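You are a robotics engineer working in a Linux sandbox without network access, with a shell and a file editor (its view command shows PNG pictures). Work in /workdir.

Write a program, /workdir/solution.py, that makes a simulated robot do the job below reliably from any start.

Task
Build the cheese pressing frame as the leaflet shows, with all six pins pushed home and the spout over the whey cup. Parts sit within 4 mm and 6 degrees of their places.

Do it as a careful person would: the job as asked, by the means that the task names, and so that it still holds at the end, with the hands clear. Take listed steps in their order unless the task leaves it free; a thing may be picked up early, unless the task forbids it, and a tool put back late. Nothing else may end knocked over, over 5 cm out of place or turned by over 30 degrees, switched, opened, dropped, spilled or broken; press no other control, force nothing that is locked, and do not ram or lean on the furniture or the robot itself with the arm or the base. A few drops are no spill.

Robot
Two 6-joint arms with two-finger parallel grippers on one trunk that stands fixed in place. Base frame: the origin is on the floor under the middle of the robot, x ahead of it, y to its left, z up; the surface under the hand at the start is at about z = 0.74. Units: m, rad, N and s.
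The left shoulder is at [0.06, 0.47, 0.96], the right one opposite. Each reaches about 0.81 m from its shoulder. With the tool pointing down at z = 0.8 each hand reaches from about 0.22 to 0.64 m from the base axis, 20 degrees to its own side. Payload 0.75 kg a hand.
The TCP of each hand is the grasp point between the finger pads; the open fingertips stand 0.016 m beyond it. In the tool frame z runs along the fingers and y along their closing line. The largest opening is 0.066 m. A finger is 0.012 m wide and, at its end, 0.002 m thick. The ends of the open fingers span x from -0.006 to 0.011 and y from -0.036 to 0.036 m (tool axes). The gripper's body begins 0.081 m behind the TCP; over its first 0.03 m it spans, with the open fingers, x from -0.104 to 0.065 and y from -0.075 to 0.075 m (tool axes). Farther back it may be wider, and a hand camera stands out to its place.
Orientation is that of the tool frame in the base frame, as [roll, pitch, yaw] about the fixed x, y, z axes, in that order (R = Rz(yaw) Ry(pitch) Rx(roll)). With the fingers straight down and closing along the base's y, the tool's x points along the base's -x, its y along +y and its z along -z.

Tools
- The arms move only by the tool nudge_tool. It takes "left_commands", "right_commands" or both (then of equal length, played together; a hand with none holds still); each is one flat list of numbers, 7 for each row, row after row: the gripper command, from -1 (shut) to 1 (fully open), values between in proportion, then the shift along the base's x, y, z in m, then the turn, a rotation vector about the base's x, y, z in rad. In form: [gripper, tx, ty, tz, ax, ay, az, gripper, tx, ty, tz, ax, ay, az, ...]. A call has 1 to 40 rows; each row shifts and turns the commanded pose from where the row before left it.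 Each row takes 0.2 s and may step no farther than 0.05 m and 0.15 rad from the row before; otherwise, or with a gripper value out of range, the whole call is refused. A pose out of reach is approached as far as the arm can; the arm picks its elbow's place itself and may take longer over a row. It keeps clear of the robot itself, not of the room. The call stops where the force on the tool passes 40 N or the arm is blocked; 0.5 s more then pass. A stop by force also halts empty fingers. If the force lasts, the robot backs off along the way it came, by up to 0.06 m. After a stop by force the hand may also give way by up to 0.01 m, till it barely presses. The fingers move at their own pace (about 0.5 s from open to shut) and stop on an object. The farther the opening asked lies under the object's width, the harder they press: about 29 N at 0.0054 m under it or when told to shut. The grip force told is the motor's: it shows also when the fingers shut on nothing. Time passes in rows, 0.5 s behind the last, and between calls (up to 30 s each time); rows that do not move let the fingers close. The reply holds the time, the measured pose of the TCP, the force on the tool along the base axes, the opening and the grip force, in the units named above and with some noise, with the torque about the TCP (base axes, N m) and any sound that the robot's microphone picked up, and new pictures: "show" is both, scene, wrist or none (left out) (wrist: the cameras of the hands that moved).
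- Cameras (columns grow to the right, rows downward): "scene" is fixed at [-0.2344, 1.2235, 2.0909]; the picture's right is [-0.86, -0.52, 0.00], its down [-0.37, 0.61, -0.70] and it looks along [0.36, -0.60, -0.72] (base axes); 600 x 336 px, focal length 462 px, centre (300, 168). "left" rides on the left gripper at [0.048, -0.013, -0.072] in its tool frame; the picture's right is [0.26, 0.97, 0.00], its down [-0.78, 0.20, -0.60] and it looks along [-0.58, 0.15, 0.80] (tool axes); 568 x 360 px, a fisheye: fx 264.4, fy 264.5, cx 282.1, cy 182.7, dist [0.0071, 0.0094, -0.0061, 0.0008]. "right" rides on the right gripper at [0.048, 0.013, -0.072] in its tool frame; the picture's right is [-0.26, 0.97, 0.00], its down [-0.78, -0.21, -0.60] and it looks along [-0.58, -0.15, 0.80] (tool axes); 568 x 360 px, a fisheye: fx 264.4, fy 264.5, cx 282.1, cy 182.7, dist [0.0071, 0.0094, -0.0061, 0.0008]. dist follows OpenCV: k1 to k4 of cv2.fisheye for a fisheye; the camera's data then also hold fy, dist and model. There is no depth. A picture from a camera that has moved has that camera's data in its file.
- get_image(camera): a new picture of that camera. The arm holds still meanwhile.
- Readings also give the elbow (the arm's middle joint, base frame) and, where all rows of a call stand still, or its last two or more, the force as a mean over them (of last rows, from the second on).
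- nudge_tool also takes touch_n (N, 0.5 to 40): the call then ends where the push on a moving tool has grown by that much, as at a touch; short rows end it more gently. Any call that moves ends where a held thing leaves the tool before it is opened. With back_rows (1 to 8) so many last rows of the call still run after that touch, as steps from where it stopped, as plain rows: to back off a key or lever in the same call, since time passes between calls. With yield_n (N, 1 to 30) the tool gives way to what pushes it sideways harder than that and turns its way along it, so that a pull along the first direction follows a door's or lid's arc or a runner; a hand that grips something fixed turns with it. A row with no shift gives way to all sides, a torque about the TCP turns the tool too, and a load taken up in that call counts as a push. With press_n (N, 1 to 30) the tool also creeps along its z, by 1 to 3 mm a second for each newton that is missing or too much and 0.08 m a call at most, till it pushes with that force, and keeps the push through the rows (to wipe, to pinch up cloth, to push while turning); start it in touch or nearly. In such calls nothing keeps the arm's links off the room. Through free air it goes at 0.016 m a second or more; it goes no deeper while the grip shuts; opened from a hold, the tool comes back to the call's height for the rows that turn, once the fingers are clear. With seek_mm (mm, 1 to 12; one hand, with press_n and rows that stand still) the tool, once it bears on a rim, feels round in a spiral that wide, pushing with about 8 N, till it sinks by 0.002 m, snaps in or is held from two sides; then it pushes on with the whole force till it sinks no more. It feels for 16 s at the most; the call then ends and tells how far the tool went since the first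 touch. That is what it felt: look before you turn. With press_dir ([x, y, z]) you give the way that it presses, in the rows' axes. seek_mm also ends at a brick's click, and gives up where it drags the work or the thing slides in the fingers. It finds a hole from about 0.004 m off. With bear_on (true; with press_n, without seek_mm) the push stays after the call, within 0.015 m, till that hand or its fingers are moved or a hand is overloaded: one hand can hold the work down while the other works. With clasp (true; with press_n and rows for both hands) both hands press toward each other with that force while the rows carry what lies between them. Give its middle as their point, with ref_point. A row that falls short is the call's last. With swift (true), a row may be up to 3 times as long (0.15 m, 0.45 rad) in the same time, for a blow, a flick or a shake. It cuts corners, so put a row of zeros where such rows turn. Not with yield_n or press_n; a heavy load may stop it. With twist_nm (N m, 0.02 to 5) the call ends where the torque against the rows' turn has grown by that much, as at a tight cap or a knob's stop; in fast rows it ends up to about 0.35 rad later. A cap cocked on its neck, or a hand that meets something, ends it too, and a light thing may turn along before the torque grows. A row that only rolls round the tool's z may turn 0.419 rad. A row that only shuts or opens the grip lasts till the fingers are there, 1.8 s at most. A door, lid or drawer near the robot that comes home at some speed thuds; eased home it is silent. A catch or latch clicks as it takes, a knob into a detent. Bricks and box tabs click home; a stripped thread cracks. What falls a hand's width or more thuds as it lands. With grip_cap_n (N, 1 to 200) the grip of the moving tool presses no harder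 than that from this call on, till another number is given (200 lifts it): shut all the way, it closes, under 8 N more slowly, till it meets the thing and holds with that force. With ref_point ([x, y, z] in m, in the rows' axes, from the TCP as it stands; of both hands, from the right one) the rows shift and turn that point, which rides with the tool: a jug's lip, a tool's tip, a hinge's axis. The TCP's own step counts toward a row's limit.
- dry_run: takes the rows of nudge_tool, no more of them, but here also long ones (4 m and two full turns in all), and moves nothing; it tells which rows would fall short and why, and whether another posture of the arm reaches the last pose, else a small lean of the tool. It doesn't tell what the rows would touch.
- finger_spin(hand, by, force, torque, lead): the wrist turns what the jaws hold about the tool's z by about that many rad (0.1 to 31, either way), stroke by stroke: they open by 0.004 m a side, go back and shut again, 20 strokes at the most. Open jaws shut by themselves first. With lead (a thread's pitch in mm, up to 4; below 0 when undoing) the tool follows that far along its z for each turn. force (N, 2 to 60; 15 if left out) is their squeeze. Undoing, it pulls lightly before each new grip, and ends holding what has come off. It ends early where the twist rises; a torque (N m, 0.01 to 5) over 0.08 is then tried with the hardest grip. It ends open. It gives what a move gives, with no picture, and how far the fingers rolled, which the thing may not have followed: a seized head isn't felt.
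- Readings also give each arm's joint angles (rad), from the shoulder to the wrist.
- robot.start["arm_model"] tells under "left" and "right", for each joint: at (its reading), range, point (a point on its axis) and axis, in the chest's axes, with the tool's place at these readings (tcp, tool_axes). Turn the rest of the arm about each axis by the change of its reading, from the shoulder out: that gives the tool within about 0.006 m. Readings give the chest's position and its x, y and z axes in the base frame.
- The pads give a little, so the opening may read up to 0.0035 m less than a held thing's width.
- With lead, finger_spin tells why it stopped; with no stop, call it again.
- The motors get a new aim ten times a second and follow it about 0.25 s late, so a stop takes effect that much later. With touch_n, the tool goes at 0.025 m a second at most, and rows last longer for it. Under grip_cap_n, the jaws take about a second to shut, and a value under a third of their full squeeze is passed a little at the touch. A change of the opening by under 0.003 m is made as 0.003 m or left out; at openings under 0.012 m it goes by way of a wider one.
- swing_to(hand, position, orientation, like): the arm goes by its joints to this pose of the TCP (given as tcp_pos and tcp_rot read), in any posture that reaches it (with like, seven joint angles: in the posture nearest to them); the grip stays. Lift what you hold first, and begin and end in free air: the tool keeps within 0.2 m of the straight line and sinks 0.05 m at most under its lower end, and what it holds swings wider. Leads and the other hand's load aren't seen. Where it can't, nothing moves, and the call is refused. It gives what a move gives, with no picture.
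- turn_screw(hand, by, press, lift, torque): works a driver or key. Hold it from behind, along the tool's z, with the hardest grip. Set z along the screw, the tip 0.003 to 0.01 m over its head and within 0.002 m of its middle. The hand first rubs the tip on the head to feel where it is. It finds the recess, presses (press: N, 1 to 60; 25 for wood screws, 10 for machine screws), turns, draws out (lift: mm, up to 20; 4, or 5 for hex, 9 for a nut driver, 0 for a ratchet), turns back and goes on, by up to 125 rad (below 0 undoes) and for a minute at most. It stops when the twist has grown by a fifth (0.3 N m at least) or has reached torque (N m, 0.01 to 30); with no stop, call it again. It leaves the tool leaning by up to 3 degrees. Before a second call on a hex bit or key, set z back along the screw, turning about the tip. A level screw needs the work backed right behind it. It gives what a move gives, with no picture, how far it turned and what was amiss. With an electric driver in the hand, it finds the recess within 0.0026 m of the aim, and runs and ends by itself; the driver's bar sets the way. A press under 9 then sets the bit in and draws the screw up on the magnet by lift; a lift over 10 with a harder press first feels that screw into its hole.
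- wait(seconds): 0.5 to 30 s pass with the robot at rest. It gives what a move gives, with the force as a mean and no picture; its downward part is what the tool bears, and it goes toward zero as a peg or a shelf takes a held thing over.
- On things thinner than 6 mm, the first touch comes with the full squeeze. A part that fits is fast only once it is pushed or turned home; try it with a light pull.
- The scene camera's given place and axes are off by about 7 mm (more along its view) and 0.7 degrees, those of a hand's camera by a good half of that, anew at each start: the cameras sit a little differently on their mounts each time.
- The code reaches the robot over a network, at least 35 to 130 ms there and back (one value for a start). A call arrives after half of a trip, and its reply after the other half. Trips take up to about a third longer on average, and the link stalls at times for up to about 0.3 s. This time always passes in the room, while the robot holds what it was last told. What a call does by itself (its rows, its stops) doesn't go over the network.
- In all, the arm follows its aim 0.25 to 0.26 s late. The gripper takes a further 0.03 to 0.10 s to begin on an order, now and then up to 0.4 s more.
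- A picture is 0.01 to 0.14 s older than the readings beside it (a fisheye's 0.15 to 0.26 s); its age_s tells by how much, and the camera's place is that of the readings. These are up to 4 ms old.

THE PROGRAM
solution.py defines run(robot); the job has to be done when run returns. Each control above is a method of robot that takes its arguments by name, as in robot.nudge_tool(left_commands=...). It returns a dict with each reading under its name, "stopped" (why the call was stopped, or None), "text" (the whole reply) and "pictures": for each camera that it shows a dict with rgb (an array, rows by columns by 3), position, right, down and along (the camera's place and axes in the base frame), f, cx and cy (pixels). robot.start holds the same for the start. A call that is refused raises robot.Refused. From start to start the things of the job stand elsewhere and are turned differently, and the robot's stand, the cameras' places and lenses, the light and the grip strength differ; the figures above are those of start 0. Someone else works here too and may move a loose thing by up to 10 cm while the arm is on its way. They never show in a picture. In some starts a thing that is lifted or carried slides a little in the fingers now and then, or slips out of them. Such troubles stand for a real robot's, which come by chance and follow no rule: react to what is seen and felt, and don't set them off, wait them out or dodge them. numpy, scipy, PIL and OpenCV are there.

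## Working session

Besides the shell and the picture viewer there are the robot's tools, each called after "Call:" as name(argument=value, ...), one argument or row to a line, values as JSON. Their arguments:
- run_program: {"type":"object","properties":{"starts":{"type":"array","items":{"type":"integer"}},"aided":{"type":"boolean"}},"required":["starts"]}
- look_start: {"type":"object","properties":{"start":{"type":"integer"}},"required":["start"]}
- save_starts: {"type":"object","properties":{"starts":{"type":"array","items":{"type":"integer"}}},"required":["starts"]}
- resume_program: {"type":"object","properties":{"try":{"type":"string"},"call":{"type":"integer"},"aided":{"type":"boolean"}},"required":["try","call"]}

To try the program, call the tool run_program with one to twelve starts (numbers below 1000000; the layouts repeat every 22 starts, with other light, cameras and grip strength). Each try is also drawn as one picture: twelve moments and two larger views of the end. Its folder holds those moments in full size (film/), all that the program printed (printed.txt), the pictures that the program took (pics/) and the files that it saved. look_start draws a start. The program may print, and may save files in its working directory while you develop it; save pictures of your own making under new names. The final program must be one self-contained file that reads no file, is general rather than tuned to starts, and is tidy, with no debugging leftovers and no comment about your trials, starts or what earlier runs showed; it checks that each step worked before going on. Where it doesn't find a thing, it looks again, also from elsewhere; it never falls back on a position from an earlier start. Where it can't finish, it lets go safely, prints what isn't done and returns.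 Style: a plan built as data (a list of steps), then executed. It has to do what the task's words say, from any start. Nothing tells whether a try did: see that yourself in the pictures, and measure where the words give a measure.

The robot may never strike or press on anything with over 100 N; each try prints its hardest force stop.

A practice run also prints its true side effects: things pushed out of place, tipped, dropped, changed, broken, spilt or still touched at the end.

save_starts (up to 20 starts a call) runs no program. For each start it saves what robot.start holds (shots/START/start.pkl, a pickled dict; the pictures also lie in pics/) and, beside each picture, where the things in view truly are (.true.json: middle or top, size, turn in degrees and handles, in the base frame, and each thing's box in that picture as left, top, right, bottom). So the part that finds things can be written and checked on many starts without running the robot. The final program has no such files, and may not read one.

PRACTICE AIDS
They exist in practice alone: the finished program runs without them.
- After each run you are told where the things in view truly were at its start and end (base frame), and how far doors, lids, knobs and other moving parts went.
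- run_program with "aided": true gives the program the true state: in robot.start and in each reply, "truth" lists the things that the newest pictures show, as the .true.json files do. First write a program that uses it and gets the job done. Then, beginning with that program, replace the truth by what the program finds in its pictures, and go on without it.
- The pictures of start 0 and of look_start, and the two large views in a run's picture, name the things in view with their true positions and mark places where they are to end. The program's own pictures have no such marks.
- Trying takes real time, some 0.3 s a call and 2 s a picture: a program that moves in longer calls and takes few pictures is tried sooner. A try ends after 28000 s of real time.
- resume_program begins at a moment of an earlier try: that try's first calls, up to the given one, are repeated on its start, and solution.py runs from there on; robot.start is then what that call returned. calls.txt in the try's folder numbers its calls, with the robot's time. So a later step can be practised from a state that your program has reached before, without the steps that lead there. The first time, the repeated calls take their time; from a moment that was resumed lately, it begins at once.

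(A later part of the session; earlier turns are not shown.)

```bash
cd /workdir; ls runs | tail -30; for r in 081_start88 081_start85; do echo == $r; ls runs/$r; tail -n 20 runs/$r/printed.txt; tail -n 5 runs/$r/calls.txt; done; dmesg 2>/dev/null | tail; free -m
```

```text
069_start49
070_start49
071_start49
072_start49
073_start52
073_start53
074_start54
074_start55
075_start55
076_start55
077_start56
077_start58
078_start58
079_start59
079_start61
080_start71
080_start72
080_start77
080_start80
080_start83
081_start102
081_start112
081_start126
081_start42
081_start43
081_start84
081_start85
081_start88
081_start91
081_start92
== 081_start88
calls.txt
film
film.png
pics
printed.txt
solution.py
11 30.6 s get_image
12 36.8 s nudge_tool
13 36.8 s get_image
14 39.9 s nudge_tool
15 40.0 s get_image
== 081_start85
calls.txt
film
film.png
pics
printed.txt
solution.py
34 97.8 s nudge_tool
35 98.3 s get_image
36 105.0 s nudge_tool
37 105.3 s get_image
38 113.0 s nudge_tool
               total        used        free      shared  buff/cache   available
Mem:            3984         369        3596          13         260        3615
Swap:              0           0           0
```

```bash
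cd /workdir; wc -l src/*.py; cat dev/build.py; cat dev/tail.py
```

```text
   130 src/a_geom.py
   160 src/b_shape.py
    40 src/c_hand.py
   232 src/d_view.py
   163 src/e_parts.py
    62 src/f_arm.py
   269 src/g_belief.py
   335 src/h_finder.py
   126 src/i_grips.py
   177 src/j_scene.py
   306 src/k_planner.py
   261 src/l_motion.py
    86 src/m_plan.py
   157 src/n_lookout.py
   408 src/o_fitter.py
   236 src/p_workshop.py
  3148 total
# usage: build.py final | build.py [until=NAME] [resume=RUN:CALL]
import sys,glob,pickle,base64,os
os.chdir('/workdir')
src=''.join(open(f).read() for f in sorted(glob.glob('src/*.py')))
o=dict(a.split('=') for a in sys.argv[1:] if '=' in a)
if 'final' not in sys.argv:
    blob=start=None
    if 'resume' in o:
        r,c=o['resume'].split(':'); d=pickle.load(open(glob.glob(f'runs/{r}*/log.pkl')[0],'rb')); ck=d['ck'].get(int(c)) or next(e['before'] for e in d['log'] if e['kind']=='snap' and e['call']==int(c)+1); blob=base64.b64encode(ck).decode()
        start={k:(v if not hasattr(v,'tolist') else v.tolist()) for k,v in d['log'][0]['start'].items() if k.startswith(('left_','right_','chest'))}
    src+=f"\nRESUME={blob!r}\nSTART={start!r}\nUNTIL={o.get('until')!r}\nKEEP_LOOKS={o.get('keep','1')=='1'}\n"+open('dev/tail.py').read()
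    if 'extra' in o: src+=open(o['extra']).read()
open('solution.py','w').write(src); compile(src,'solution.py','exec')


# ======== development wrapper
import pickle, time, zlib, base64, traceback, io, copy
np.set_printoptions(precision=1, suppress=True, linewidth=200)
LOG = []; CK = {}; STATE = dict(calls=0, depth=0, rt=0.0, pics=0)
def say(*a): LOG.append(dict(kind='say', call=STATE['calls'], text=' ' * STATE['depth'] + ' '.join(map(str, a))))
class Spy:
    def __init__(s, robot): s.robot = robot; s.start = robot.start; s.Refused = robot.Refused
    def __getattr__(s, name):
        f = getattr(s.robot, name)
        def g(**kw):
            t = time.time(); r = f(**kw); STATE['rt'] += time.time() - t; STATE['calls'] += 1
            e = dict(kind=name, rt=time.time() - t, call=STATE['calls'], kw=kw, r={k: v for k, v in r.items() if k not in ('pictures',) and (k != 'text' or r.get('stopped') or len(kw) > 1)})
            if name == 'get_image':
                p = dict(r['pictures'][kw['camera']]); p['rgb'] = cv2.imencode('.png', np.ascontiguousarray(p['rgb']))[1]; e['pic'] = p; STATE['pics'] += 1
            LOG.append(e); return r
        return g
def pack(shop):
    b = shop.belief
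    d = dict(cov=b.cov, limbs={s: {k: v for k, v in vars(l).items() if k != 'chain'} for s, l in b.limbs.items()},
             things=[{**vars(t), 'grip': t.grip and vars(t.grip), 'misses': ()} for t in b.things], seen=np.packbits(b.table.seen), bare=np.packbits(b.table.bare),
             hands={s: {k: v for k, v in vars(h).items() if k not in ('robot', 'belief', 'limb')} for s, h in shop.hands.items()},
             parts={k: b.things.index(t) for k, t in shop.parts.items()}, calls=STATE['calls'], fresh=1, top=b.table.top, beyond=b.table.beyond and b.table.beyond[0].pose)
    return zlib.compress(pickle.dumps(d))
def unpack(shop, blob):
    d = pickle.loads(zlib.decompress(blob)); b = shop.belief; b.cov = d['cov']
    for s in SIDES: vars(b.limbs[s]).update(d['limbs'][s]); vars(shop.hands[s]).update({k: v for k, v in d['hands'][s].items() if k != 'play' or d.get('fresh')})
    b.things = []
    for t in d['things']:
        x = Thing(t['kind'], t['pose'], t['slot']); vars(x).update(t); x.grip = t['grip'] and Grip(**t['grip']); b.things.append(x)
    for k in ('seen', 'bare'): setattr(b.table, k, np.unpackbits(d[k])[:b.table.seen.size].reshape(b.table.seen.shape).astype(bool))
    if b.of_kind('base'): b.table.place_fixtures(b.of_kind('base')[0].pose[:3, 3]); b.table.outline(b.known()); b.table.top, b.table.beyond = (d['top'], [Body(SHAPES['neighbour'], d['beyond'])]) if d.get('top') is not None else (b.table.top, b.table.beyond)
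    shop.parts = {k: b.things[i] for k, i in d['parts'].items()}; STATE['calls'] = d['calls']
def brief(x):
    if isinstance(x, Hand): return x.side
    if isinstance(x, (Thing, Step)): return x.kind
    if isinstance(x, Mouth): return '@' + x.mate
    if isinstance(x, Hold): return f'{x.side} c{x.cost:.1f}+{x.grip.cost:.1f} w{x.grip.width*1e3:.0f} gap{x.gap*1e3:.0f} z{np.round(x.grip.tool[:3,2]*100).astype(int)} x{np.round(x.grip.tool[:3,0]*100).astype(int)} at{np.round(x.grip.tool[:3,3]*1e3).astype(int)}' + ' MK' * x.grip.makeshift
    if isinstance(x, Berth): return str(x.pose[:3, 3] * 100)
    if isinstance(x, Move): return 'NO MOVE' if x.pick is None else f'move {x.thing.kind} {x.cost:.1f}' + (' via ' + brief(x.spot) if x.spot else '')
    if isinstance(x, dict): return ' '.join(t.kind.replace(' ', '')[:6] + '-' * (not v) for t, v in x.items() if v is not None)
    if isinstance(x, (float, np.floating)): return f'{x*1e3:.1f}m' if abs(x) < 0.1 else f'{x:.2f}'
    if isinstance(x, np.ndarray): return str(x * 100) if x.shape == (3,) else ''
    if isinstance(x, (list, tuple)): return '(' + ' '.join(map(brief, x)) + ')' if isinstance(x, tuple) else ''
    return str(x)
def traced(cls, name, extra=None, pre=False):
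    f = getattr(cls, name)
    def g(self, *a, **k):
        head = name + ' ' + ' '.join(map(brief, a if name in ('take', 'put', 'next_move', 'jaws') else a[2:3] if name == 'slide' else ()))
        if pre: say(head); head = '/' + name
        STATE['depth'] += 1
        try: r = f(self, *a, **k)
        except Exception as e:
            STATE['depth'] -= 1; say(head, '!!', repr(e)[:150]); raise
        STATE['depth'] -= 1
        if pre is None and STATE['depth'] > 1: return r
        if not pre or r is not None or extra: say(head, '->', brief(r), extra(self, *a) if extra else '')
        return r
    setattr(cls, name, g)
_look = Lookout.look
def look(self, side, *a, **k):
    b = self.belief; n = [t for t in b.things if not t.lost]; before = pack(self) if KEEP_LOOKS else None; held = b.held(side); h0 = held and held.pose; t0 = b.limbs[side].tool()
    r = _look(self, side, *a, **k)
    LOG.append(dict(kind='snap', call=STATE['calls'], side=side, before=before, camera=b.camera(side), tools={s: (l.tool(), l.gap) for s, l in b.limbs.items()},
                    things=[(t.kind, b.pose(t), r.get(t), t.holder) for t in b.things if not t.lost]))
    say('look', side[0], sum(v is True for v in r.values()), *['-' + t.kind for t, v in r.items() if v is False], *([f'held:{r.get(held)}'] if held else []), *['NEW ' + t.kind for t in b.things if not t.lost and t not in n], *['LOST ' + t.kind for t in n if t.lost],
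        'dtool', step_to(t0, b.limbs[side].tool())[:3] * 1e3, *(['dheld', step_to(h0, held.pose) * [1e3, 1e3, 1e3, 57, 57, 57]] if held else []))
    return r
Lookout.look = look
_drive = Hand.drive
def drive(self, rows, ways=None):
    e = dict(kind='drive', side=self.side, q0=self.limb.joints.copy(), centre0=self.bias.copy(), aim=self.aim.copy(), n=len(rows), ways=ways)
    _drive(self, rows, ways); e.update(q1=self.limb.joints.copy(), centre1=self.bias + e['aim'] - self.aim, bias=self.bias.copy(), call=STATE['calls']); LOG.append(e)
Hand.drive = drive
def lastF(s):
    r = next(e for e in LOG[::-1] if e['kind'] == 'nudge_tool')['r']; return f"F{np.array(r[s + '_wrist_force'])}"
def err(self, goal, point=None, *a):
    t = self.limb.tool(); point = goal[:3, 3] if not isinstance(point, np.ndarray) else point
    return f"err{leverage(goal[:3, 3], point) @ step_to(goal, t) * [1e3, 1e3, 1e3, 57, 57, 57]}"
def seated(self, thing, step, *a):
    if thing.holder: return ''
    st = self.seat(step); c = thing.shape.ball[0]; d = step_to(st.pose, thing.pose)
    return f"off{(carry(thing.pose, c) - carry(st.pose, c)) * 1e3} rot{d[3:] * 57} h{self.height(thing, step) * 1e3:.1f}"
for _n in ('take', 'put', 'bring', 'survey', 'enter', 'flatten', 'gauge', 'find_anew'): traced(Workshop, _n, pre=True)
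traced(Workshop, 'review', lambda s, h, t, st, *a: seated(s, t, st))
for _n in ('fit',): traced(Workshop, _n, pre=True)
for _n in ('next_move',): traced(Workshop, _n)
traced(Workshop, 'steady', pre=True); traced(Workshop, 'hold_up', pre=True); traced(Workshop, 'lower', pre=True); traced(Hand, 'slide'); traced(Workshop, 'poke', pre=True)
traced(Hand, 'push', lambda s, g, f: f'{np.linalg.norm(f):.1f}N ' + err(s, g))
traced(Hand, 'jaws', lambda s, *a: f'{s.limb.gap*1e3:.1f}')
for _n in ('steer', 'glide', 'travel_to'): traced(Hand, _n, err)
traced(Hand, 'escape', pre=True); traced(Hand, 'dip', pre=True)
traced(Hand, 'seek', lambda s, *a: ' '.join(l[:90] for l in LOG[-1]['r']['text'].split('\n') if 'touch' in l or 'stopped' in l))
_advance = Workshop.advance
class Until(Exception): pass
def advance(self, step):
    if UNTIL in self.parts: raise Until
    CK[STATE['calls']] = pack(self); say('==== STEP', step.name, 'call', STATE['calls']); STEPLOG.append(f"{step.name.replace(' ', '')[:9]}@{STATE['calls']}")
    try: _advance(self, step); STATE['noway'] = 0
    except Setback as e:
        say('SETBACK', e); STATE['noway'] = STATE.get('noway', 0) + 1 if 'no way' in str(e) else 0
        if STATE['noway'] >= 2: print(step.name, e); raise Until
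        raise
Workshop.advance = advance; STEPLOG = []
def run(robot):
    t0 = time.time(); spy = Spy(robot)
    if RESUME:
        pictures = dict(robot.start.get('pictures') or {})
        for s in SIDES: pictures[s] = dict(rgb=np.zeros((8, 8, 3)), f=1, cx=0, cy=0, position=[0, 0, 0], right=EX, down=EY, along=EZ)
        spy.start = {**START, 'pictures': pictures}
    LOG.append(dict(kind='start', start={k: v for k, v in spy.start.items() if k != 'pictures'}))
    shop = Workshop(spy)
    try:
        if RESUME: unpack(shop, base64.b64decode(RESUME))
        else: shop.prepare()
        try: shop.work(); CK[STATE['calls']] = pack(shop); say('==== RECHECK'); STEPLOG.append(f"recheck@{STATE['calls']}"); shop.recheck()
        except Hopeless as e: print('HOPELESS', e)
        CK[STATE['calls']] = pack(shop); shop.withdraw()
    except Until: pass
    except Exception:
        print(traceback.format_exc()[-500:])
    CK[STATE['calls']] = pack(shop)
    print(f"calls {STATE['calls']} pics {STATE['pics']} real {time.time() - t0:.0f} s, in calls {STATE['rt']:.0f} s; {' '.join(STEPLOG)}")
    pickle.dump(dict(log=LOG, ck=CK), open('log.pkl', 'wb'))
    open('trace.txt', 'w').write(''.join(f"{e['call']} {e['text']}\n" for e in LOG if e['kind'] == 'say'))
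Workshop.TRIES = 14
```

```bash
cd /workdir; cat src/p_workshop.py; cat src/m_plan.py
```

```text
# ---------------------------------------------------------------- working through the plan

class Workshop(Fitter):
    """Chooses the next move toward the plan's first open step, and sorts out what goes wrong on the way."""

    TRIES = 24

    def open_steps(self):
        return [step for step in PLAN if step.name not in self.parts]

    def loose(self):
        return [thing for thing in self.belief.things if not (thing.lost or thing.kind in FIXED or thing in self.parts.values())]

    def neighbours(self, bodies, within):
        """The loose things near some bodies, the nearest first."""
        gaps = {thing: min(body.shape.distance(carry(inverse(body.pose) @ thing.pose, part_skin(thing.kind))).min() for body in bodies)
                for thing in self.loose() if not thing.holder}
        return sorted((thing for thing in gaps if gaps[thing] < within), key=gaps.get)

    def berth_of(self, thing):
        """Where a loose thing is: in the open, or some way into a seat."""
        pose = self.belief.pose(thing)
        for step in self.open_steps():
            if step.kind == thing.kind and self.engaged(thing, step):
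                return replace(self.seat(step), pose=pose, depth=step.mouths[0].depth * MM - self.height(thing, step))
        return Berth(pose)

    def fittings(self, planner, step):
        """The holds that can fit a step's part."""
        return {side: served for side, served in planner.fittings(self.seat(way_in(step))).items() if side == "left" or not step.helped}

    def plan(self, step, without=(), ghosts=()):
        """The best move that brings a part nearer to the step's seat."""
        things = [thing for thing in self.loose() if thing.kind == step.kind and thing not in without]
        things = [thing for thing in things if thing.holder] or [thing for thing in things if self.engaged(thing, step)] or things
        planners = [Planner(self.belief, thing, without, ghosts, self.berth_of(thing)) for thing in things]
        if not planners:
            return NO_MOVE
        fittings = self.fittings(planners[0], step)
        move = min((planner.direct(fittings) for planner in planners), key=cost_of)
        if move.cost > RELAY_COST + 0.8 and not planners[0].berth.mates and any(fittings.values()):
            planner = min(planners, key=Planner.ease)
            move = min(move, planner.relay(fittings), key=cost_of)
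            if move.pick is None:
                move = planner.pass_on(easiest(fittings).side)
        return move

    def clearing(self, thing, without=(), shunned=()):
        """A move that takes a loose thing away from the frame and from some other bodies."""
        centres = [self.parts["base"].pose[:3, 3]] + [carry(body.pose, body.shape.ball[0]) for body in shunned]

        def dislike(places):
            return sum(4 * np.clip(1 - np.linalg.norm((places - centre)[:, :2], axis=1) / 0.24, 0, 1) for centre in centres)

        planner = Planner(self.belief, thing, without, berth=self.berth_of(thing))
        fittings = self.fittings(planner, next(step for step in self.open_steps() if step.kind == thing.kind))
        move = planner.relay(fittings, dislike) if any(fittings.values()) else NO_MOVE
        return move if move.pick else planner.relay(None, dislike)

    def unblocked(self, plan, bodies):
        """The move that a plan gives or, where that is poor, one that clears away a neighbour of these bodies first."""
        move = plan(())
        if move.cost < POOR or any(thing.holder for thing in self.loose()):
            return move
        near = self.neighbours(bodies, 0.07)[:5]
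        for without in [(thing,) for thing in near] + [near] * (len(near) > 1):
            freed = plan(without).cost + len(without) - 1
            for blocker in without:
                if freed + RELAY_COST < move.cost:
                    clearing = self.clearing(blocker, shunned=bodies)
                    move = min(move, replace(clearing, cost=clearing.cost + freed), key=cost_of)
        return move

    def rescue(self, step):
        """A move that saves a loose thing from being shut in by the step's part, if one would be."""
        ghost = Body(SHAPES[step.kind], self.seat(step).pose)
        for thing in self.neighbours([Body(ghost.shape, frame([*ghost.pose[:2, 3], TABLE], ghost.pose[:3, :3]))], 0.13):
            if thing.kind != step.kind:
                later = Planner(self.belief, thing, ghosts=[(side, ghost) for side in SIDES]).ease()
                if later > POOR - RELAY_COST and Planner(self.belief, thing).ease() < later - 1:
                    move = self.clearing(thing)
                    if move.pick:
                        return move
        return None

    def next_move(self, step):
        """The next move toward a step. Before the lever is held up, its hole is cleared and a pin laid ready for the left hand."""
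        move, ghosts = None if any(map(self.belief.held, SIDES)) else self.rescue(step), []
        if move:
            return move
        if step.helped and not self.parts["lever"].holder:
            for thing in self.loose():
                if thing.kind == step.kind and not thing.holder and self.engaged(thing, step):
                    return self.clearing(thing)
            ghosts = [("left", Body(SHAPES["steadying hand"], self.seat(LEVEL).pose))]
        bodies = [Body(thing.shape, thing.pose) for thing in self.loose() if thing.kind == step.kind and not thing.holder]
        return self.unblocked(lambda without: self.plan(step, without, ghosts), bodies + [Body(SHAPES[step.kind], self.seat(step).pose)])

    def take_stock(self, step):
        """Looks for what has been lost, all over the table if a step needs it. Gauges what has fallen, and what the guide bar will hide."""
        for kind in sorted({thing.kind for thing in self.belief.things if thing.lost}):
            self.find(kind, False)
        if not any(map(self.belief.held, SIDES)) and all(thing.kind != step.kind for thing in self.loose()):
            self.find(step.kind)
        for thing in self.loose():
            if thing.fallen and thing.sightings < 3:
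                self.gauge(thing)
        if step.kind == "guide bar":
            for mouth in step.mouths[::-1]:
                self.gauge(self.parts[mouth.mate], spread(np.array([0.5, 0.5, 1.5]) * MM, 1 * DEG))

    def advance(self, step):
        """Makes one move toward a step."""
        carried = next((thing for thing in self.loose() if thing.holder), None)
        if not carried:
            self.take_stock(step)
        move = self.next_move(step) if not carried or carried.kind == step.kind else NO_MOVE
        if carried and not move.pick:
            move = self.clearing(carried)
        lever = self.parts["lever"] if step.helped else None
        if not move.pick:
            if lever and lever.holder:
                self.lower(lever, TIPPED)
            elif carried and not self.berth_of(carried).mates:
                self.flatten(carried)
            raise Setback(f"there is no way to bring the {step.kind}")
        if lever and not lever.holder and not move.spot:
            return self.hold_up(lever)
        thing, lying = move.thing, not move.thing.holder
        if lying:
            self.take(thing, move.pick)
            if self.drag(thing):
                return None
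        berth = self.berth_of(thing)
        if (move.spot or not self.engaged(thing, step)) and (lying or berth.mates):
            self.draw(thing, berth)
        if lying:
            self.watch(thing)
        if move.spot:
            return self.put(thing, move.spot)
        self.fit(thing, way_in(step))
        self.release(thing, step)
        if lever:
            self.test_pivot(lever, step)

    def test_pivot(self, lever, step):
        """Lets go of the lever, which stays level only if the pin has gone through it. If it has not, the step is open again."""
        try:
            self.lower(lever, LEVEL)
        except Setback:
            del self.parts[step.name]
            if self.engaged(lever, TIPPED):
                self.parts["lever"] = lever
            raise

    def recover(self):
        """Takes stock of what the hands hold. What has shifted in the fingers will be set down and taken anew."""
        for side, hand in self.hands.items():
            thing = self.belief.held(side)
            if thing:
                thing.pose = max((thing.pose @ turned for turned in GRIPS[thing.kind][1]),
                                 key=lambda pose: np.trace((pose @ thing.grip.tool)[:3, :3]))
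                hand.jaws(0.0)
                if hand.limb.gap < 1 * MM:
                    self.belief.detach(thing, spread(0.05, 1.0))
                    thing.lost = thing.fallen = True
                    self.parts = {name: part for name, part in self.parts.items() if part is not thing}
                elif not self.holding(thing):
                    thing.grip = replace(thing.grip, width=hand.limb.gap + 1 * MM, makeshift=True)

    def work(self):
        """Carries out the open steps in their order."""
        tries = collections.Counter()
        while self.open_steps():
            step = self.open_steps()[0]
            tries[step.name] += 1
            if tries[step.name] > self.TRIES:
                raise Hopeless(f"the {step.name} could not be fitted")
            try:
                self.advance(step)
            except Setback as setback:
                print(f"{step.name}: {setback}")
                self.recover()

    def recheck(self):
        """Goes over the pins twice more, since later work may shake one out. Only the lever's pivot cannot be fitted anew under load."""
        for pokes in ((1.5, 5), (1.8, 7), (2.8, 10)), ((2.4, 7), (3, 10)):
            for step in [step for step in PLAN[::-1] if step.kind == "pin"]:
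                thing = self.parts[step.name]
                try:
                    self.finish(self.hands[self.nearer(thing.pose[:3, 3])], thing, step, 1 * MM, pokes)
                except Setback as setback:
                    print(f"{step.name}, when checked again: {setback}")
                    if self.flaw(thing, step) > 1 and not step.helped:
                        del self.parts[step.name]
            self.work()

    def prepare(self):
        """Finds the base plate and the parts."""
        for _ in range(3):
            try:
                self.survey()
                self.parts["base"] = self.belief.of_kind("base")[0]
                return
            except Setback as setback:
                print(f"while looking round: {setback}")
        raise Hopeless("the arms cannot look round the table")

    def withdraw(self):
        """Sets down what the hands still hold, and takes them clear of the work."""
        for side, hand in self.hands.items():
            thing = self.belief.held(side)
            with contextlib.suppress(Setback):
                spot = thing in self.loose() and Planner(self.belief, thing).relay().spot
                if spot:
                    self.put(thing, spot)
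            with contextlib.suppress(Setback):
                if self.belief.held(side):
                    hand.sink()
            with contextlib.suppress(Setback):
                if self.belief.held(side):
                    self.let_go(thing, np.zeros((6, 6)))
                hand.park()


def run(robot):
    shop = Workshop(robot)
    try:
        shop.prepare()
        shop.work()
        shop.recheck()
    except (Hopeless, robot.Refused) as trouble:
        print(f"Stopped: {trouble}. Not done: {', '.join(step.name for step in shop.open_steps()) or 'the last check of the pins'}.")
    shop.withdraw()


# ---------------------------------------------------------------- the leaflet's steps

@dataclass
class Mouth:
    """An opening of a mate and the point of the part that goes into it, each in its own frame, and how deep (all in mm)."""
    mate: str
    at: tuple
    tip: tuple
    depth: float


@dataclass
class Step:
    """Fits a kind of part, from then on known by its name, into one or two mouths (the outer one first).

    During a helped step the right hand holds the lever up.
    """
    name: str
    kind: str
    mouths: tuple
    way: tuple = (0, 0, 1)
    helped: bool = False


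def seat_step(kind, *mouths):
    return Step(kind, kind, mouths)


def pin_step(name, *holes, helped=False):
    """Each hole is given by its part and its place on that part's near face."""
    return Step(name, "pin", tuple(Mouth(mate, at, (40, 0, 0), 40 - at[0] + holes[0][1][0]) for mate, at in holes), (-1, 0, 0), helped)


FOOT = (0, 0, 0)
PLAN = [
    seat_step("short post", Mouth("base", (0, -85, 56), FOOT, 36)),
    seat_step("tall post", Mouth("base", (0, 85, 56), FOOT, 36)),
    pin_step("right socket pin", ("base", (-16.5, -85, 42))),
    pin_step("left socket pin", ("base", (-16.5, 85, 42))),
    seat_step("cup", Mouth("base", (-96.7, 0, 9), FOOT, 6)),
    seat_step("dish", Mouth("base", (0, 0, 26), FOOT, 6)),
    seat_step("mould", Mouth("dish", (0, 0, 8.2), FOOT, 4.2)),
    seat_step("follower", Mouth("mould", (0, 0, 59.9), FOOT, 18)),
    seat_step("guide bar", Mouth("tall post", (0, 0, 194.6), (0, 85, 0.2), 79.8), Mouth("short post", (0, 0, 154.8), (0, -85, 0.2), 40)),
    pin_step("right bar pin", ("short post", (-10.6, 0, 142.2))),
    pin_step("left bar pin", ("tall post", (-10.6, 0, 142.2))),
    seat_step("plunger", Mouth("guide bar", (0, 0, 17.6), FOOT, 56.3)),
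    seat_step("lever", Mouth("plunger", (0, -9.7, 118.8), (0, -9.7, 0), 25.5), Mouth("tall post", (0, -10.6, 194.6), (0, 74.4, 0), 10.5)),
    pin_step("pivot pin", ("tall post", (-10.6, 0, 180.6)), helped=True),
    pin_step("plunger pin", ("plunger", (-9.7, 0, 104)), ("lever", (-5.4, 0, 10.8))),
    seat_step("peg", Mouth("lever", (0, -150.2, 20.6), FOOT, 15.2)),
    seat_step("large weight", Mouth("peg", (0, 0, 80.5), FOOT, 61.5)),
    seat_step("middling weight", Mouth("peg", (0, 0, 80.5), FOOT, 45.5)),
    seat_step("small weight", Mouth("peg", (0, 0, 80.5), FOOT, 29.5)),
]

# Without a pin the lever lies tipped. It comes in steeper still, one fork after the other, and is pressed down, turning in the jaws.
# For its pin it is raised till it bears on the tall post alone.
TIPPED = next(step for step in PLAN if step.name == "lever")
STEEP = seat_step("lever", *(replace(mouth, depth=depth) for mouth, depth in zip(TIPPED.mouths, (37, 17.3))))
RAISED, LEVEL = (seat_step("lever", Mouth("plunger", (0, 0, 118.8), (0, 0, 10.8), depth),
                           Mouth("tall post", (0, 0, 194.6), (0, 85, 10.8), 14)) for depth in (9.6, 14))


def way_in(step):
    return STEEP if step is TIPPED else step


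def seat_of(step, poses, mates=(), height=0.0, anchor=None):
    """The berth of a step's part, given the poses of the parts before it by name.

    With a height it is that far out of its seat, and with an anchor exactly in line with that mouth.
    """
    rotation = poses[step.mouths[0].mate if len(step.mouths) == 1 else "base"][:3, :3]
    way, ends = np.array(step.way, float), []
    for mouth in step.mouths:
        inside = mouth.depth * MM - height
        ends.append(carry(poses[mouth.mate], np.array(mouth.at) * MM - way * max(inside, 0)) + rotation @ way * max(-inside, 0))
    ends, tips = np.array(ends), np.array([mouth.tip for mouth in step.mouths]) * MM
    if (tips != tips[0]).any():
        rotation = turn(np.cross(unit(rotation @ (tips[1] - tips[0])), unit(ends[1] - ends[0]))) @ rotation
    origins = ends - tips @ rotation.T
    origin = origins[[anchor is None or mouth.tip == anchor.tip for mouth in step.mouths]].mean(0)
    return Berth(frame(origin, rotation), rotation @ way, step.mouths[0].depth * MM, mates)
```

```bash
cd /workdir; cat src/n_lookout.py; cat dev/lg.py | head -60; cat runs/081_start88/calls.txt; grep -h "calls" runs/081*/printed.txt | cut -c1-80
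```

```text
# ---------------------------------------------------------------- looking round

class Hopeless(Exception):
    """The job cannot be finished."""


class Lookout:
    """Takes pictures and keeps the belief up with them."""

    BASE_GUESSES = [(0.42, 0.1), (0.42, -0.03), (0.42, 0.22), (0.54, 0.1), (0.33, 0.1), (0.5, -0.15), (0.5, 0.3)]
    SWEEP = {"left": [(0.6, 0.17), (0.64, 0.42), (0.48, 0.56), (0.3, 0.52), (0.4, 0.34), (0.27, 0.17)],
             "right": [(0.58, -0.1), (0.66, -0.33), (0.52, -0.48), (0.3, -0.46), (0.42, -0.27), (0.28, -0.13)]}

    def __init__(self, robot):
        self.robot, self.belief = robot, Belief(robot.start)
        self.hands = {side: Hand(robot, self.belief, side) for side in SIDES}

    def use(self, side):
        """This hand, with the other one out of its way unless that holds something."""
        if not self.belief.held(other_side(side)):
            self.hands[other_side(side)].park()
        return self.hands[side]

    def look(self, side, lax=False, slacks=None, doubted=None):
        """Takes a picture, and returns for each known thing whether it showed (None if it was out of sight).

        A doubted thing has to compete anew with the missing ones for its place.
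        """
        belief, limb = self.belief, self.belief.limbs[side]
        shot = Shot(belief, side, self.robot.get_image(camera=side)["pictures"][side])
        if limb.anchors < 3 and limb.gap > 0.9 * MAX_GAP:
            shot.calibrate()
        if limb.anchors < 2:
            bases = belief.of_kind("base")
            shot.discover(["base"], 0.5)
            limb.anchors += bool(shot.track(bases[0]) if bases else belief.of_kind("base"))
            if limb.anchors < 2:
                return {}
        limb.anchors += 1
        seen = shot.track_all(slacks or {})
        for thing, shown in seen.items():
            sure = thing.fitted or thing.holder or thing.kind == "base" or thing.kind in FIXED and thing.sightings > 2
            if shown is False and not sure and shot.well_placed(thing.pose, thing.shape):
                thing.lost = True
        shot.map_table()
        if doubted:
            doubted.lost = True
        shot.discover(KINDS, *((0.58, 0.7) if lax else ()))
        if doubted and doubted.lost:
            doubted.lost = belief.occupied(doubted.kind, doubted.pose)
        belief.settle()
        return seen

    def inspect(self, side, target, distance, within, tried=None, axis=EZ, **options):
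        """Looks at a point, from a new direction if eyes that were tried are listed. Returns what look() does, if it can."""
        hand = self.use(side)
        for joints in viewpoints(self.belief, side, target, distance, within, tried or (), axis):
            try:
                hand.travel(joints)
            except Setback:
                continue
            if hand.opening < MAX_GAP and not self.belief.held(side):
                hand.jaws(MAX_GAP)
            if tried is not None:
                tried.append(self.belief.camera(side)[:3, 3])
            return self.look(side, **options)
        return {}

    def nearer(self, point):
        """The side whose arm is free and nearer to a point."""
        return min(SIDES, key=lambda side: np.linalg.norm(self.belief.limbs[side].chain.shoulder - point) + bool(self.belief.held(side)))

    def survey(self):
        """Ties each arm to the base plate, and sweeps the table with it."""
        belief = self.belief
        for side in SIDES:
            tried = []
            for guess in self.BASE_GUESSES:
                bases = belief.of_kind("base")
                self.inspect(side, carry(bases[0].pose, [-0.02, 0, 0.02]) if bases else np.array([*guess, TABLE]), 0.36, 25, tried)
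                if belief.limbs[side].anchors >= 2:
                    break
            else:
                raise Hopeless("the base plate is not to be seen")
            for place in self.SWEEP[side]:
                self.inspect(side, np.array([*place, TABLE]), 0.34, 22)
        for _ in range(2):
            belief.table.outline(belief.known())
            self.follow_hints()
            self.confirm()
            for kind in KINDS:
                self.find(kind)
        belief.table.outline(belief.known())
        for pin in belief.of_kind("pin"):
            if abs(pin.pose[2, 0]) > 0.07 or pin.pose[2, 3] > TABLE + 10 * MM:
                self.gauge(pin)

    def gauge(self, thing, doubt=None):
        """Looks at a thing from both sides, since its height is hard to tell from above. With no doubt given, it may lean on something."""
        centre, radius = carry(thing.pose, thing.shape.ball[0]), thing.shape.ball[1]
        beside = np.linalg.eigh(np.cov(carry(thing.pose, thing.shape.skeleton)[:, :2].T))[1][:, 0]
        self.belief.loosen(thing, thing.lie.doubt(4 * MM, True) if doubt is None else doubt)
        for sign in (1, -1):
            self.inspect(self.nearer(centre), centre, 0.14 + radius, 20, axis=unit(np.append(sign * beside, 1.2)))

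    def study(self, shape, pose, tried=None, **options):
        """Looks at a shape from above, with the nearer hand."""
        centre = carry(pose, shape.ball[0])
        return self.inspect(self.nearer(centre), centre, 0.2 + shape.ball[1], 25, tried, **options)

    def confirm(self):
        """Looks again at each thing that has seldom shown, and gives it up if it does not show now."""
        for thing in self.belief.things:
            if thing.sightings < 3 and not thing.lost:
                thing.lost = not self.study(thing.shape, thing.pose).get(thing)

    def follow_hints(self, lax=False):
        """Looks closer at what earlier pictures seemed to show of the missing things."""
        belief, tried = self.belief, []
        for _ in range(10):
            belief.hints = [hint for hint in belief.hints
                            if belief.missing(hint.kind.name) and not belief.occupied(hint.kind.name, hint.pose)]
            if not belief.hints:
                return
            hint = max(belief.hints, key=lambda hint: hint.merit)
            belief.hints.remove(hint)
            self.study(hint.kind.shape, hint.pose, tried, lax=lax)

    def find(self, kind, everywhere=True):
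        """Searches for the missing things of a kind: round where they were, among their look-alikes, and all over the table."""
        belief, tried = self.belief, []
        lost = [thing for thing in belief.things if thing.kind == kind and thing.lost]
        places = [(carry(thing.pose, thing.shape.ball[0])[:2] + shift, None)
                  for shift in ((0, 0), (0.07, 0), (-0.07, 0), (0, 0.08), (0, -0.08)) for thing in lost]
        for _ in range(2 * everywhere):
            places += [(carry(thing.pose, thing.shape.ball[0])[:2], thing) for thing in belief.known() if self.may_be(thing, kind)]
            places += [(place + belief.rng.uniform(-0.06, 0.06, 2), None) for side in SIDES for place in self.SWEEP[side]]
        for count, (place, doubted) in enumerate(places):
            if not belief.missing(kind):
                break
            target, lax = np.array([*place, TABLE]), count > 13 and not doubted
            self.inspect(self.nearer(target), target, 0.3, 22, tried, lax=lax, doubted=doubted)
            self.follow_hints(lax)

    def find_anew(self, thing):
        """Searches for a thing that may have fallen. Returns whether it has turned up; if not, it is taken to be where it was."""
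        thing.lost = thing.fallen = True
        self.find(thing.kind)
        found, thing.lost = not thing.lost, False
        return found

    @staticmethod
    def may_be(thing, kind):
        """Whether a loose thing looks enough like another kind to have been taken for the wrong one."""
        return KINDS[thing.kind].colour == KINDS[kind].colour and not (thing.kind in (kind, *FIXED) or thing.fitted or thing.holder)
from core import *
import glob,zlib,types
os.chdir('/workdir')
def log(r): return pickle.load(open(glob.glob(f'runs/{r}*/log.pkl')[0],'rb'))['log']
def pic(L,c):
    p=dict(next(e for e in L if e['kind']=='get_image' and e['call']==c)['pic']); p['rgb']=cv2.imdecode(p['rgb'],1); return p
def snap(L,c): return next(e for e in L if e['kind']=='snap' and e['call']==c)
def overlay(L,c,scale=1,crop=None,lines=True,focus=None,size=(240,180),gamma=0.85):
    s=snap(L,c); v=View(pic(L,c)); v.pose=s['camera']
    B=[Body(SHAPES[k],p) for k,p,r,h in s['things']]; H=[Body(finger_shape(g),t) for t,g in s['tools'].values()]
    if focus is not None:
        k,p,*_=next((t for t in s['things'] if t[3]),None) if focus[0]=='held' else min((t for t in s['things'] if t[0]==focus[0]),key=lambda t:np.linalg.norm(t[1][:3,3]-v.pose[:3,3]))
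        px=v.project(carry(p,np.array(focus[1])*MM)); crop=(px[0]-size[0]/2,px[1]-size[1]/2,*size)
    return np.ascontiguousarray(draw(v,B+H if lines else [],B+H,scale=scale,crop=crop,gamma=gamma))
def belief_at(L,c):
    g={}; exec(open('dev/tail.py').read().split('def brief')[0],globals())
    st=dict(L[0]['start']); st['pictures']={s:dict(rgb=np.zeros((8,8,3)),f=1,cx=0,cy=0,position=[0,0,0],right=EX,down=EY,along=EZ) for s in SIDES}
    shop=Workshop(types.SimpleNamespace(start=st)); unpack(shop,snap(L,c)['before'] if not isinstance(c,bytes) else c); return shop
if __name__=='__main__':
    # lg.py RUN calls... [s=scale] [raw] [f=kind:x,y,z] [w=W,H]
    L=log(sys.argv[1]); o=dict(a.split('=') for a in sys.argv[2:] if '=' in a); C=[int(a) for a in sys.argv[2:] if a.isdigit()]
    f=o.get('f'); f=f and (f.split(':')[0].replace('_',' '),eval(f.split(':')[1]) if ':' in f else (0,0,0))
    ims=[overlay(L,c,float(o.get('s',2 if f else 1)),lines=l,focus=f,size=eval(o.get('w','240,180'))) for l in ((False,) if 'raw' in sys.argv else (False,True) if 'both' in sys.argv else (True,)) for c in C]
    sheet(ims,'v/a.png',int(o.get('c',min(len(ims),len(C) if 'both' in sys.argv and len(C)>1 else 3 if f else 2))),C*2)
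def shop_at(r,c):
    d=pickle.load(open(glob.glob(f'runs/{r}*/log.pkl')[0],'rb')); return belief_at(d['log'],d['ck'][c])
1 8.0 s nudge_tool
2 11.0 s nudge_tool
3 11.1 s get_image
4 16.6 s nudge_tool
5 16.6 s get_image
6 21.6 s nudge_tool
7 21.6 s get_image
8 26.4 s nudge_tool
9 26.5 s get_image
10 30.6 s nudge_tool
11 30.6 s get_image
12 36.8 s nudge_tool
13 36.8 s get_image
14 39.9 s nudge_tool
15 40.0 s get_image
calls 1130 pics 271 real 3508 s, in calls 2695 s; shortpost@51 tallpost@84 tallp
calls 1267 pics 295 real 3974 s, in calls 3669 s; shortpost@68 tallpost@99 right
calls 1041 pics 247 real 3309 s, in calls 2625 s; shortpost@59 tallpost@93 right
calls 1117 pics 261 real 3701 s, in calls 3251 s; shortpost@55 tallpost@86 right
calls 1072 pics 249 real 3466 s, in calls 3069 s; shortpost@54 tallpost@86 right
calls 1024 pics 235 real 3292 s, in calls 3006 s; shortpost@48 tallpost@81 right
calls 1119 pics 264 real 3406 s, in calls 2711 s; shortpost@64 tallpost@93 tallp
calls 1187 pics 282 real 3644 s, in calls 3282 s; shortpost@46 tallpost@78 right
```

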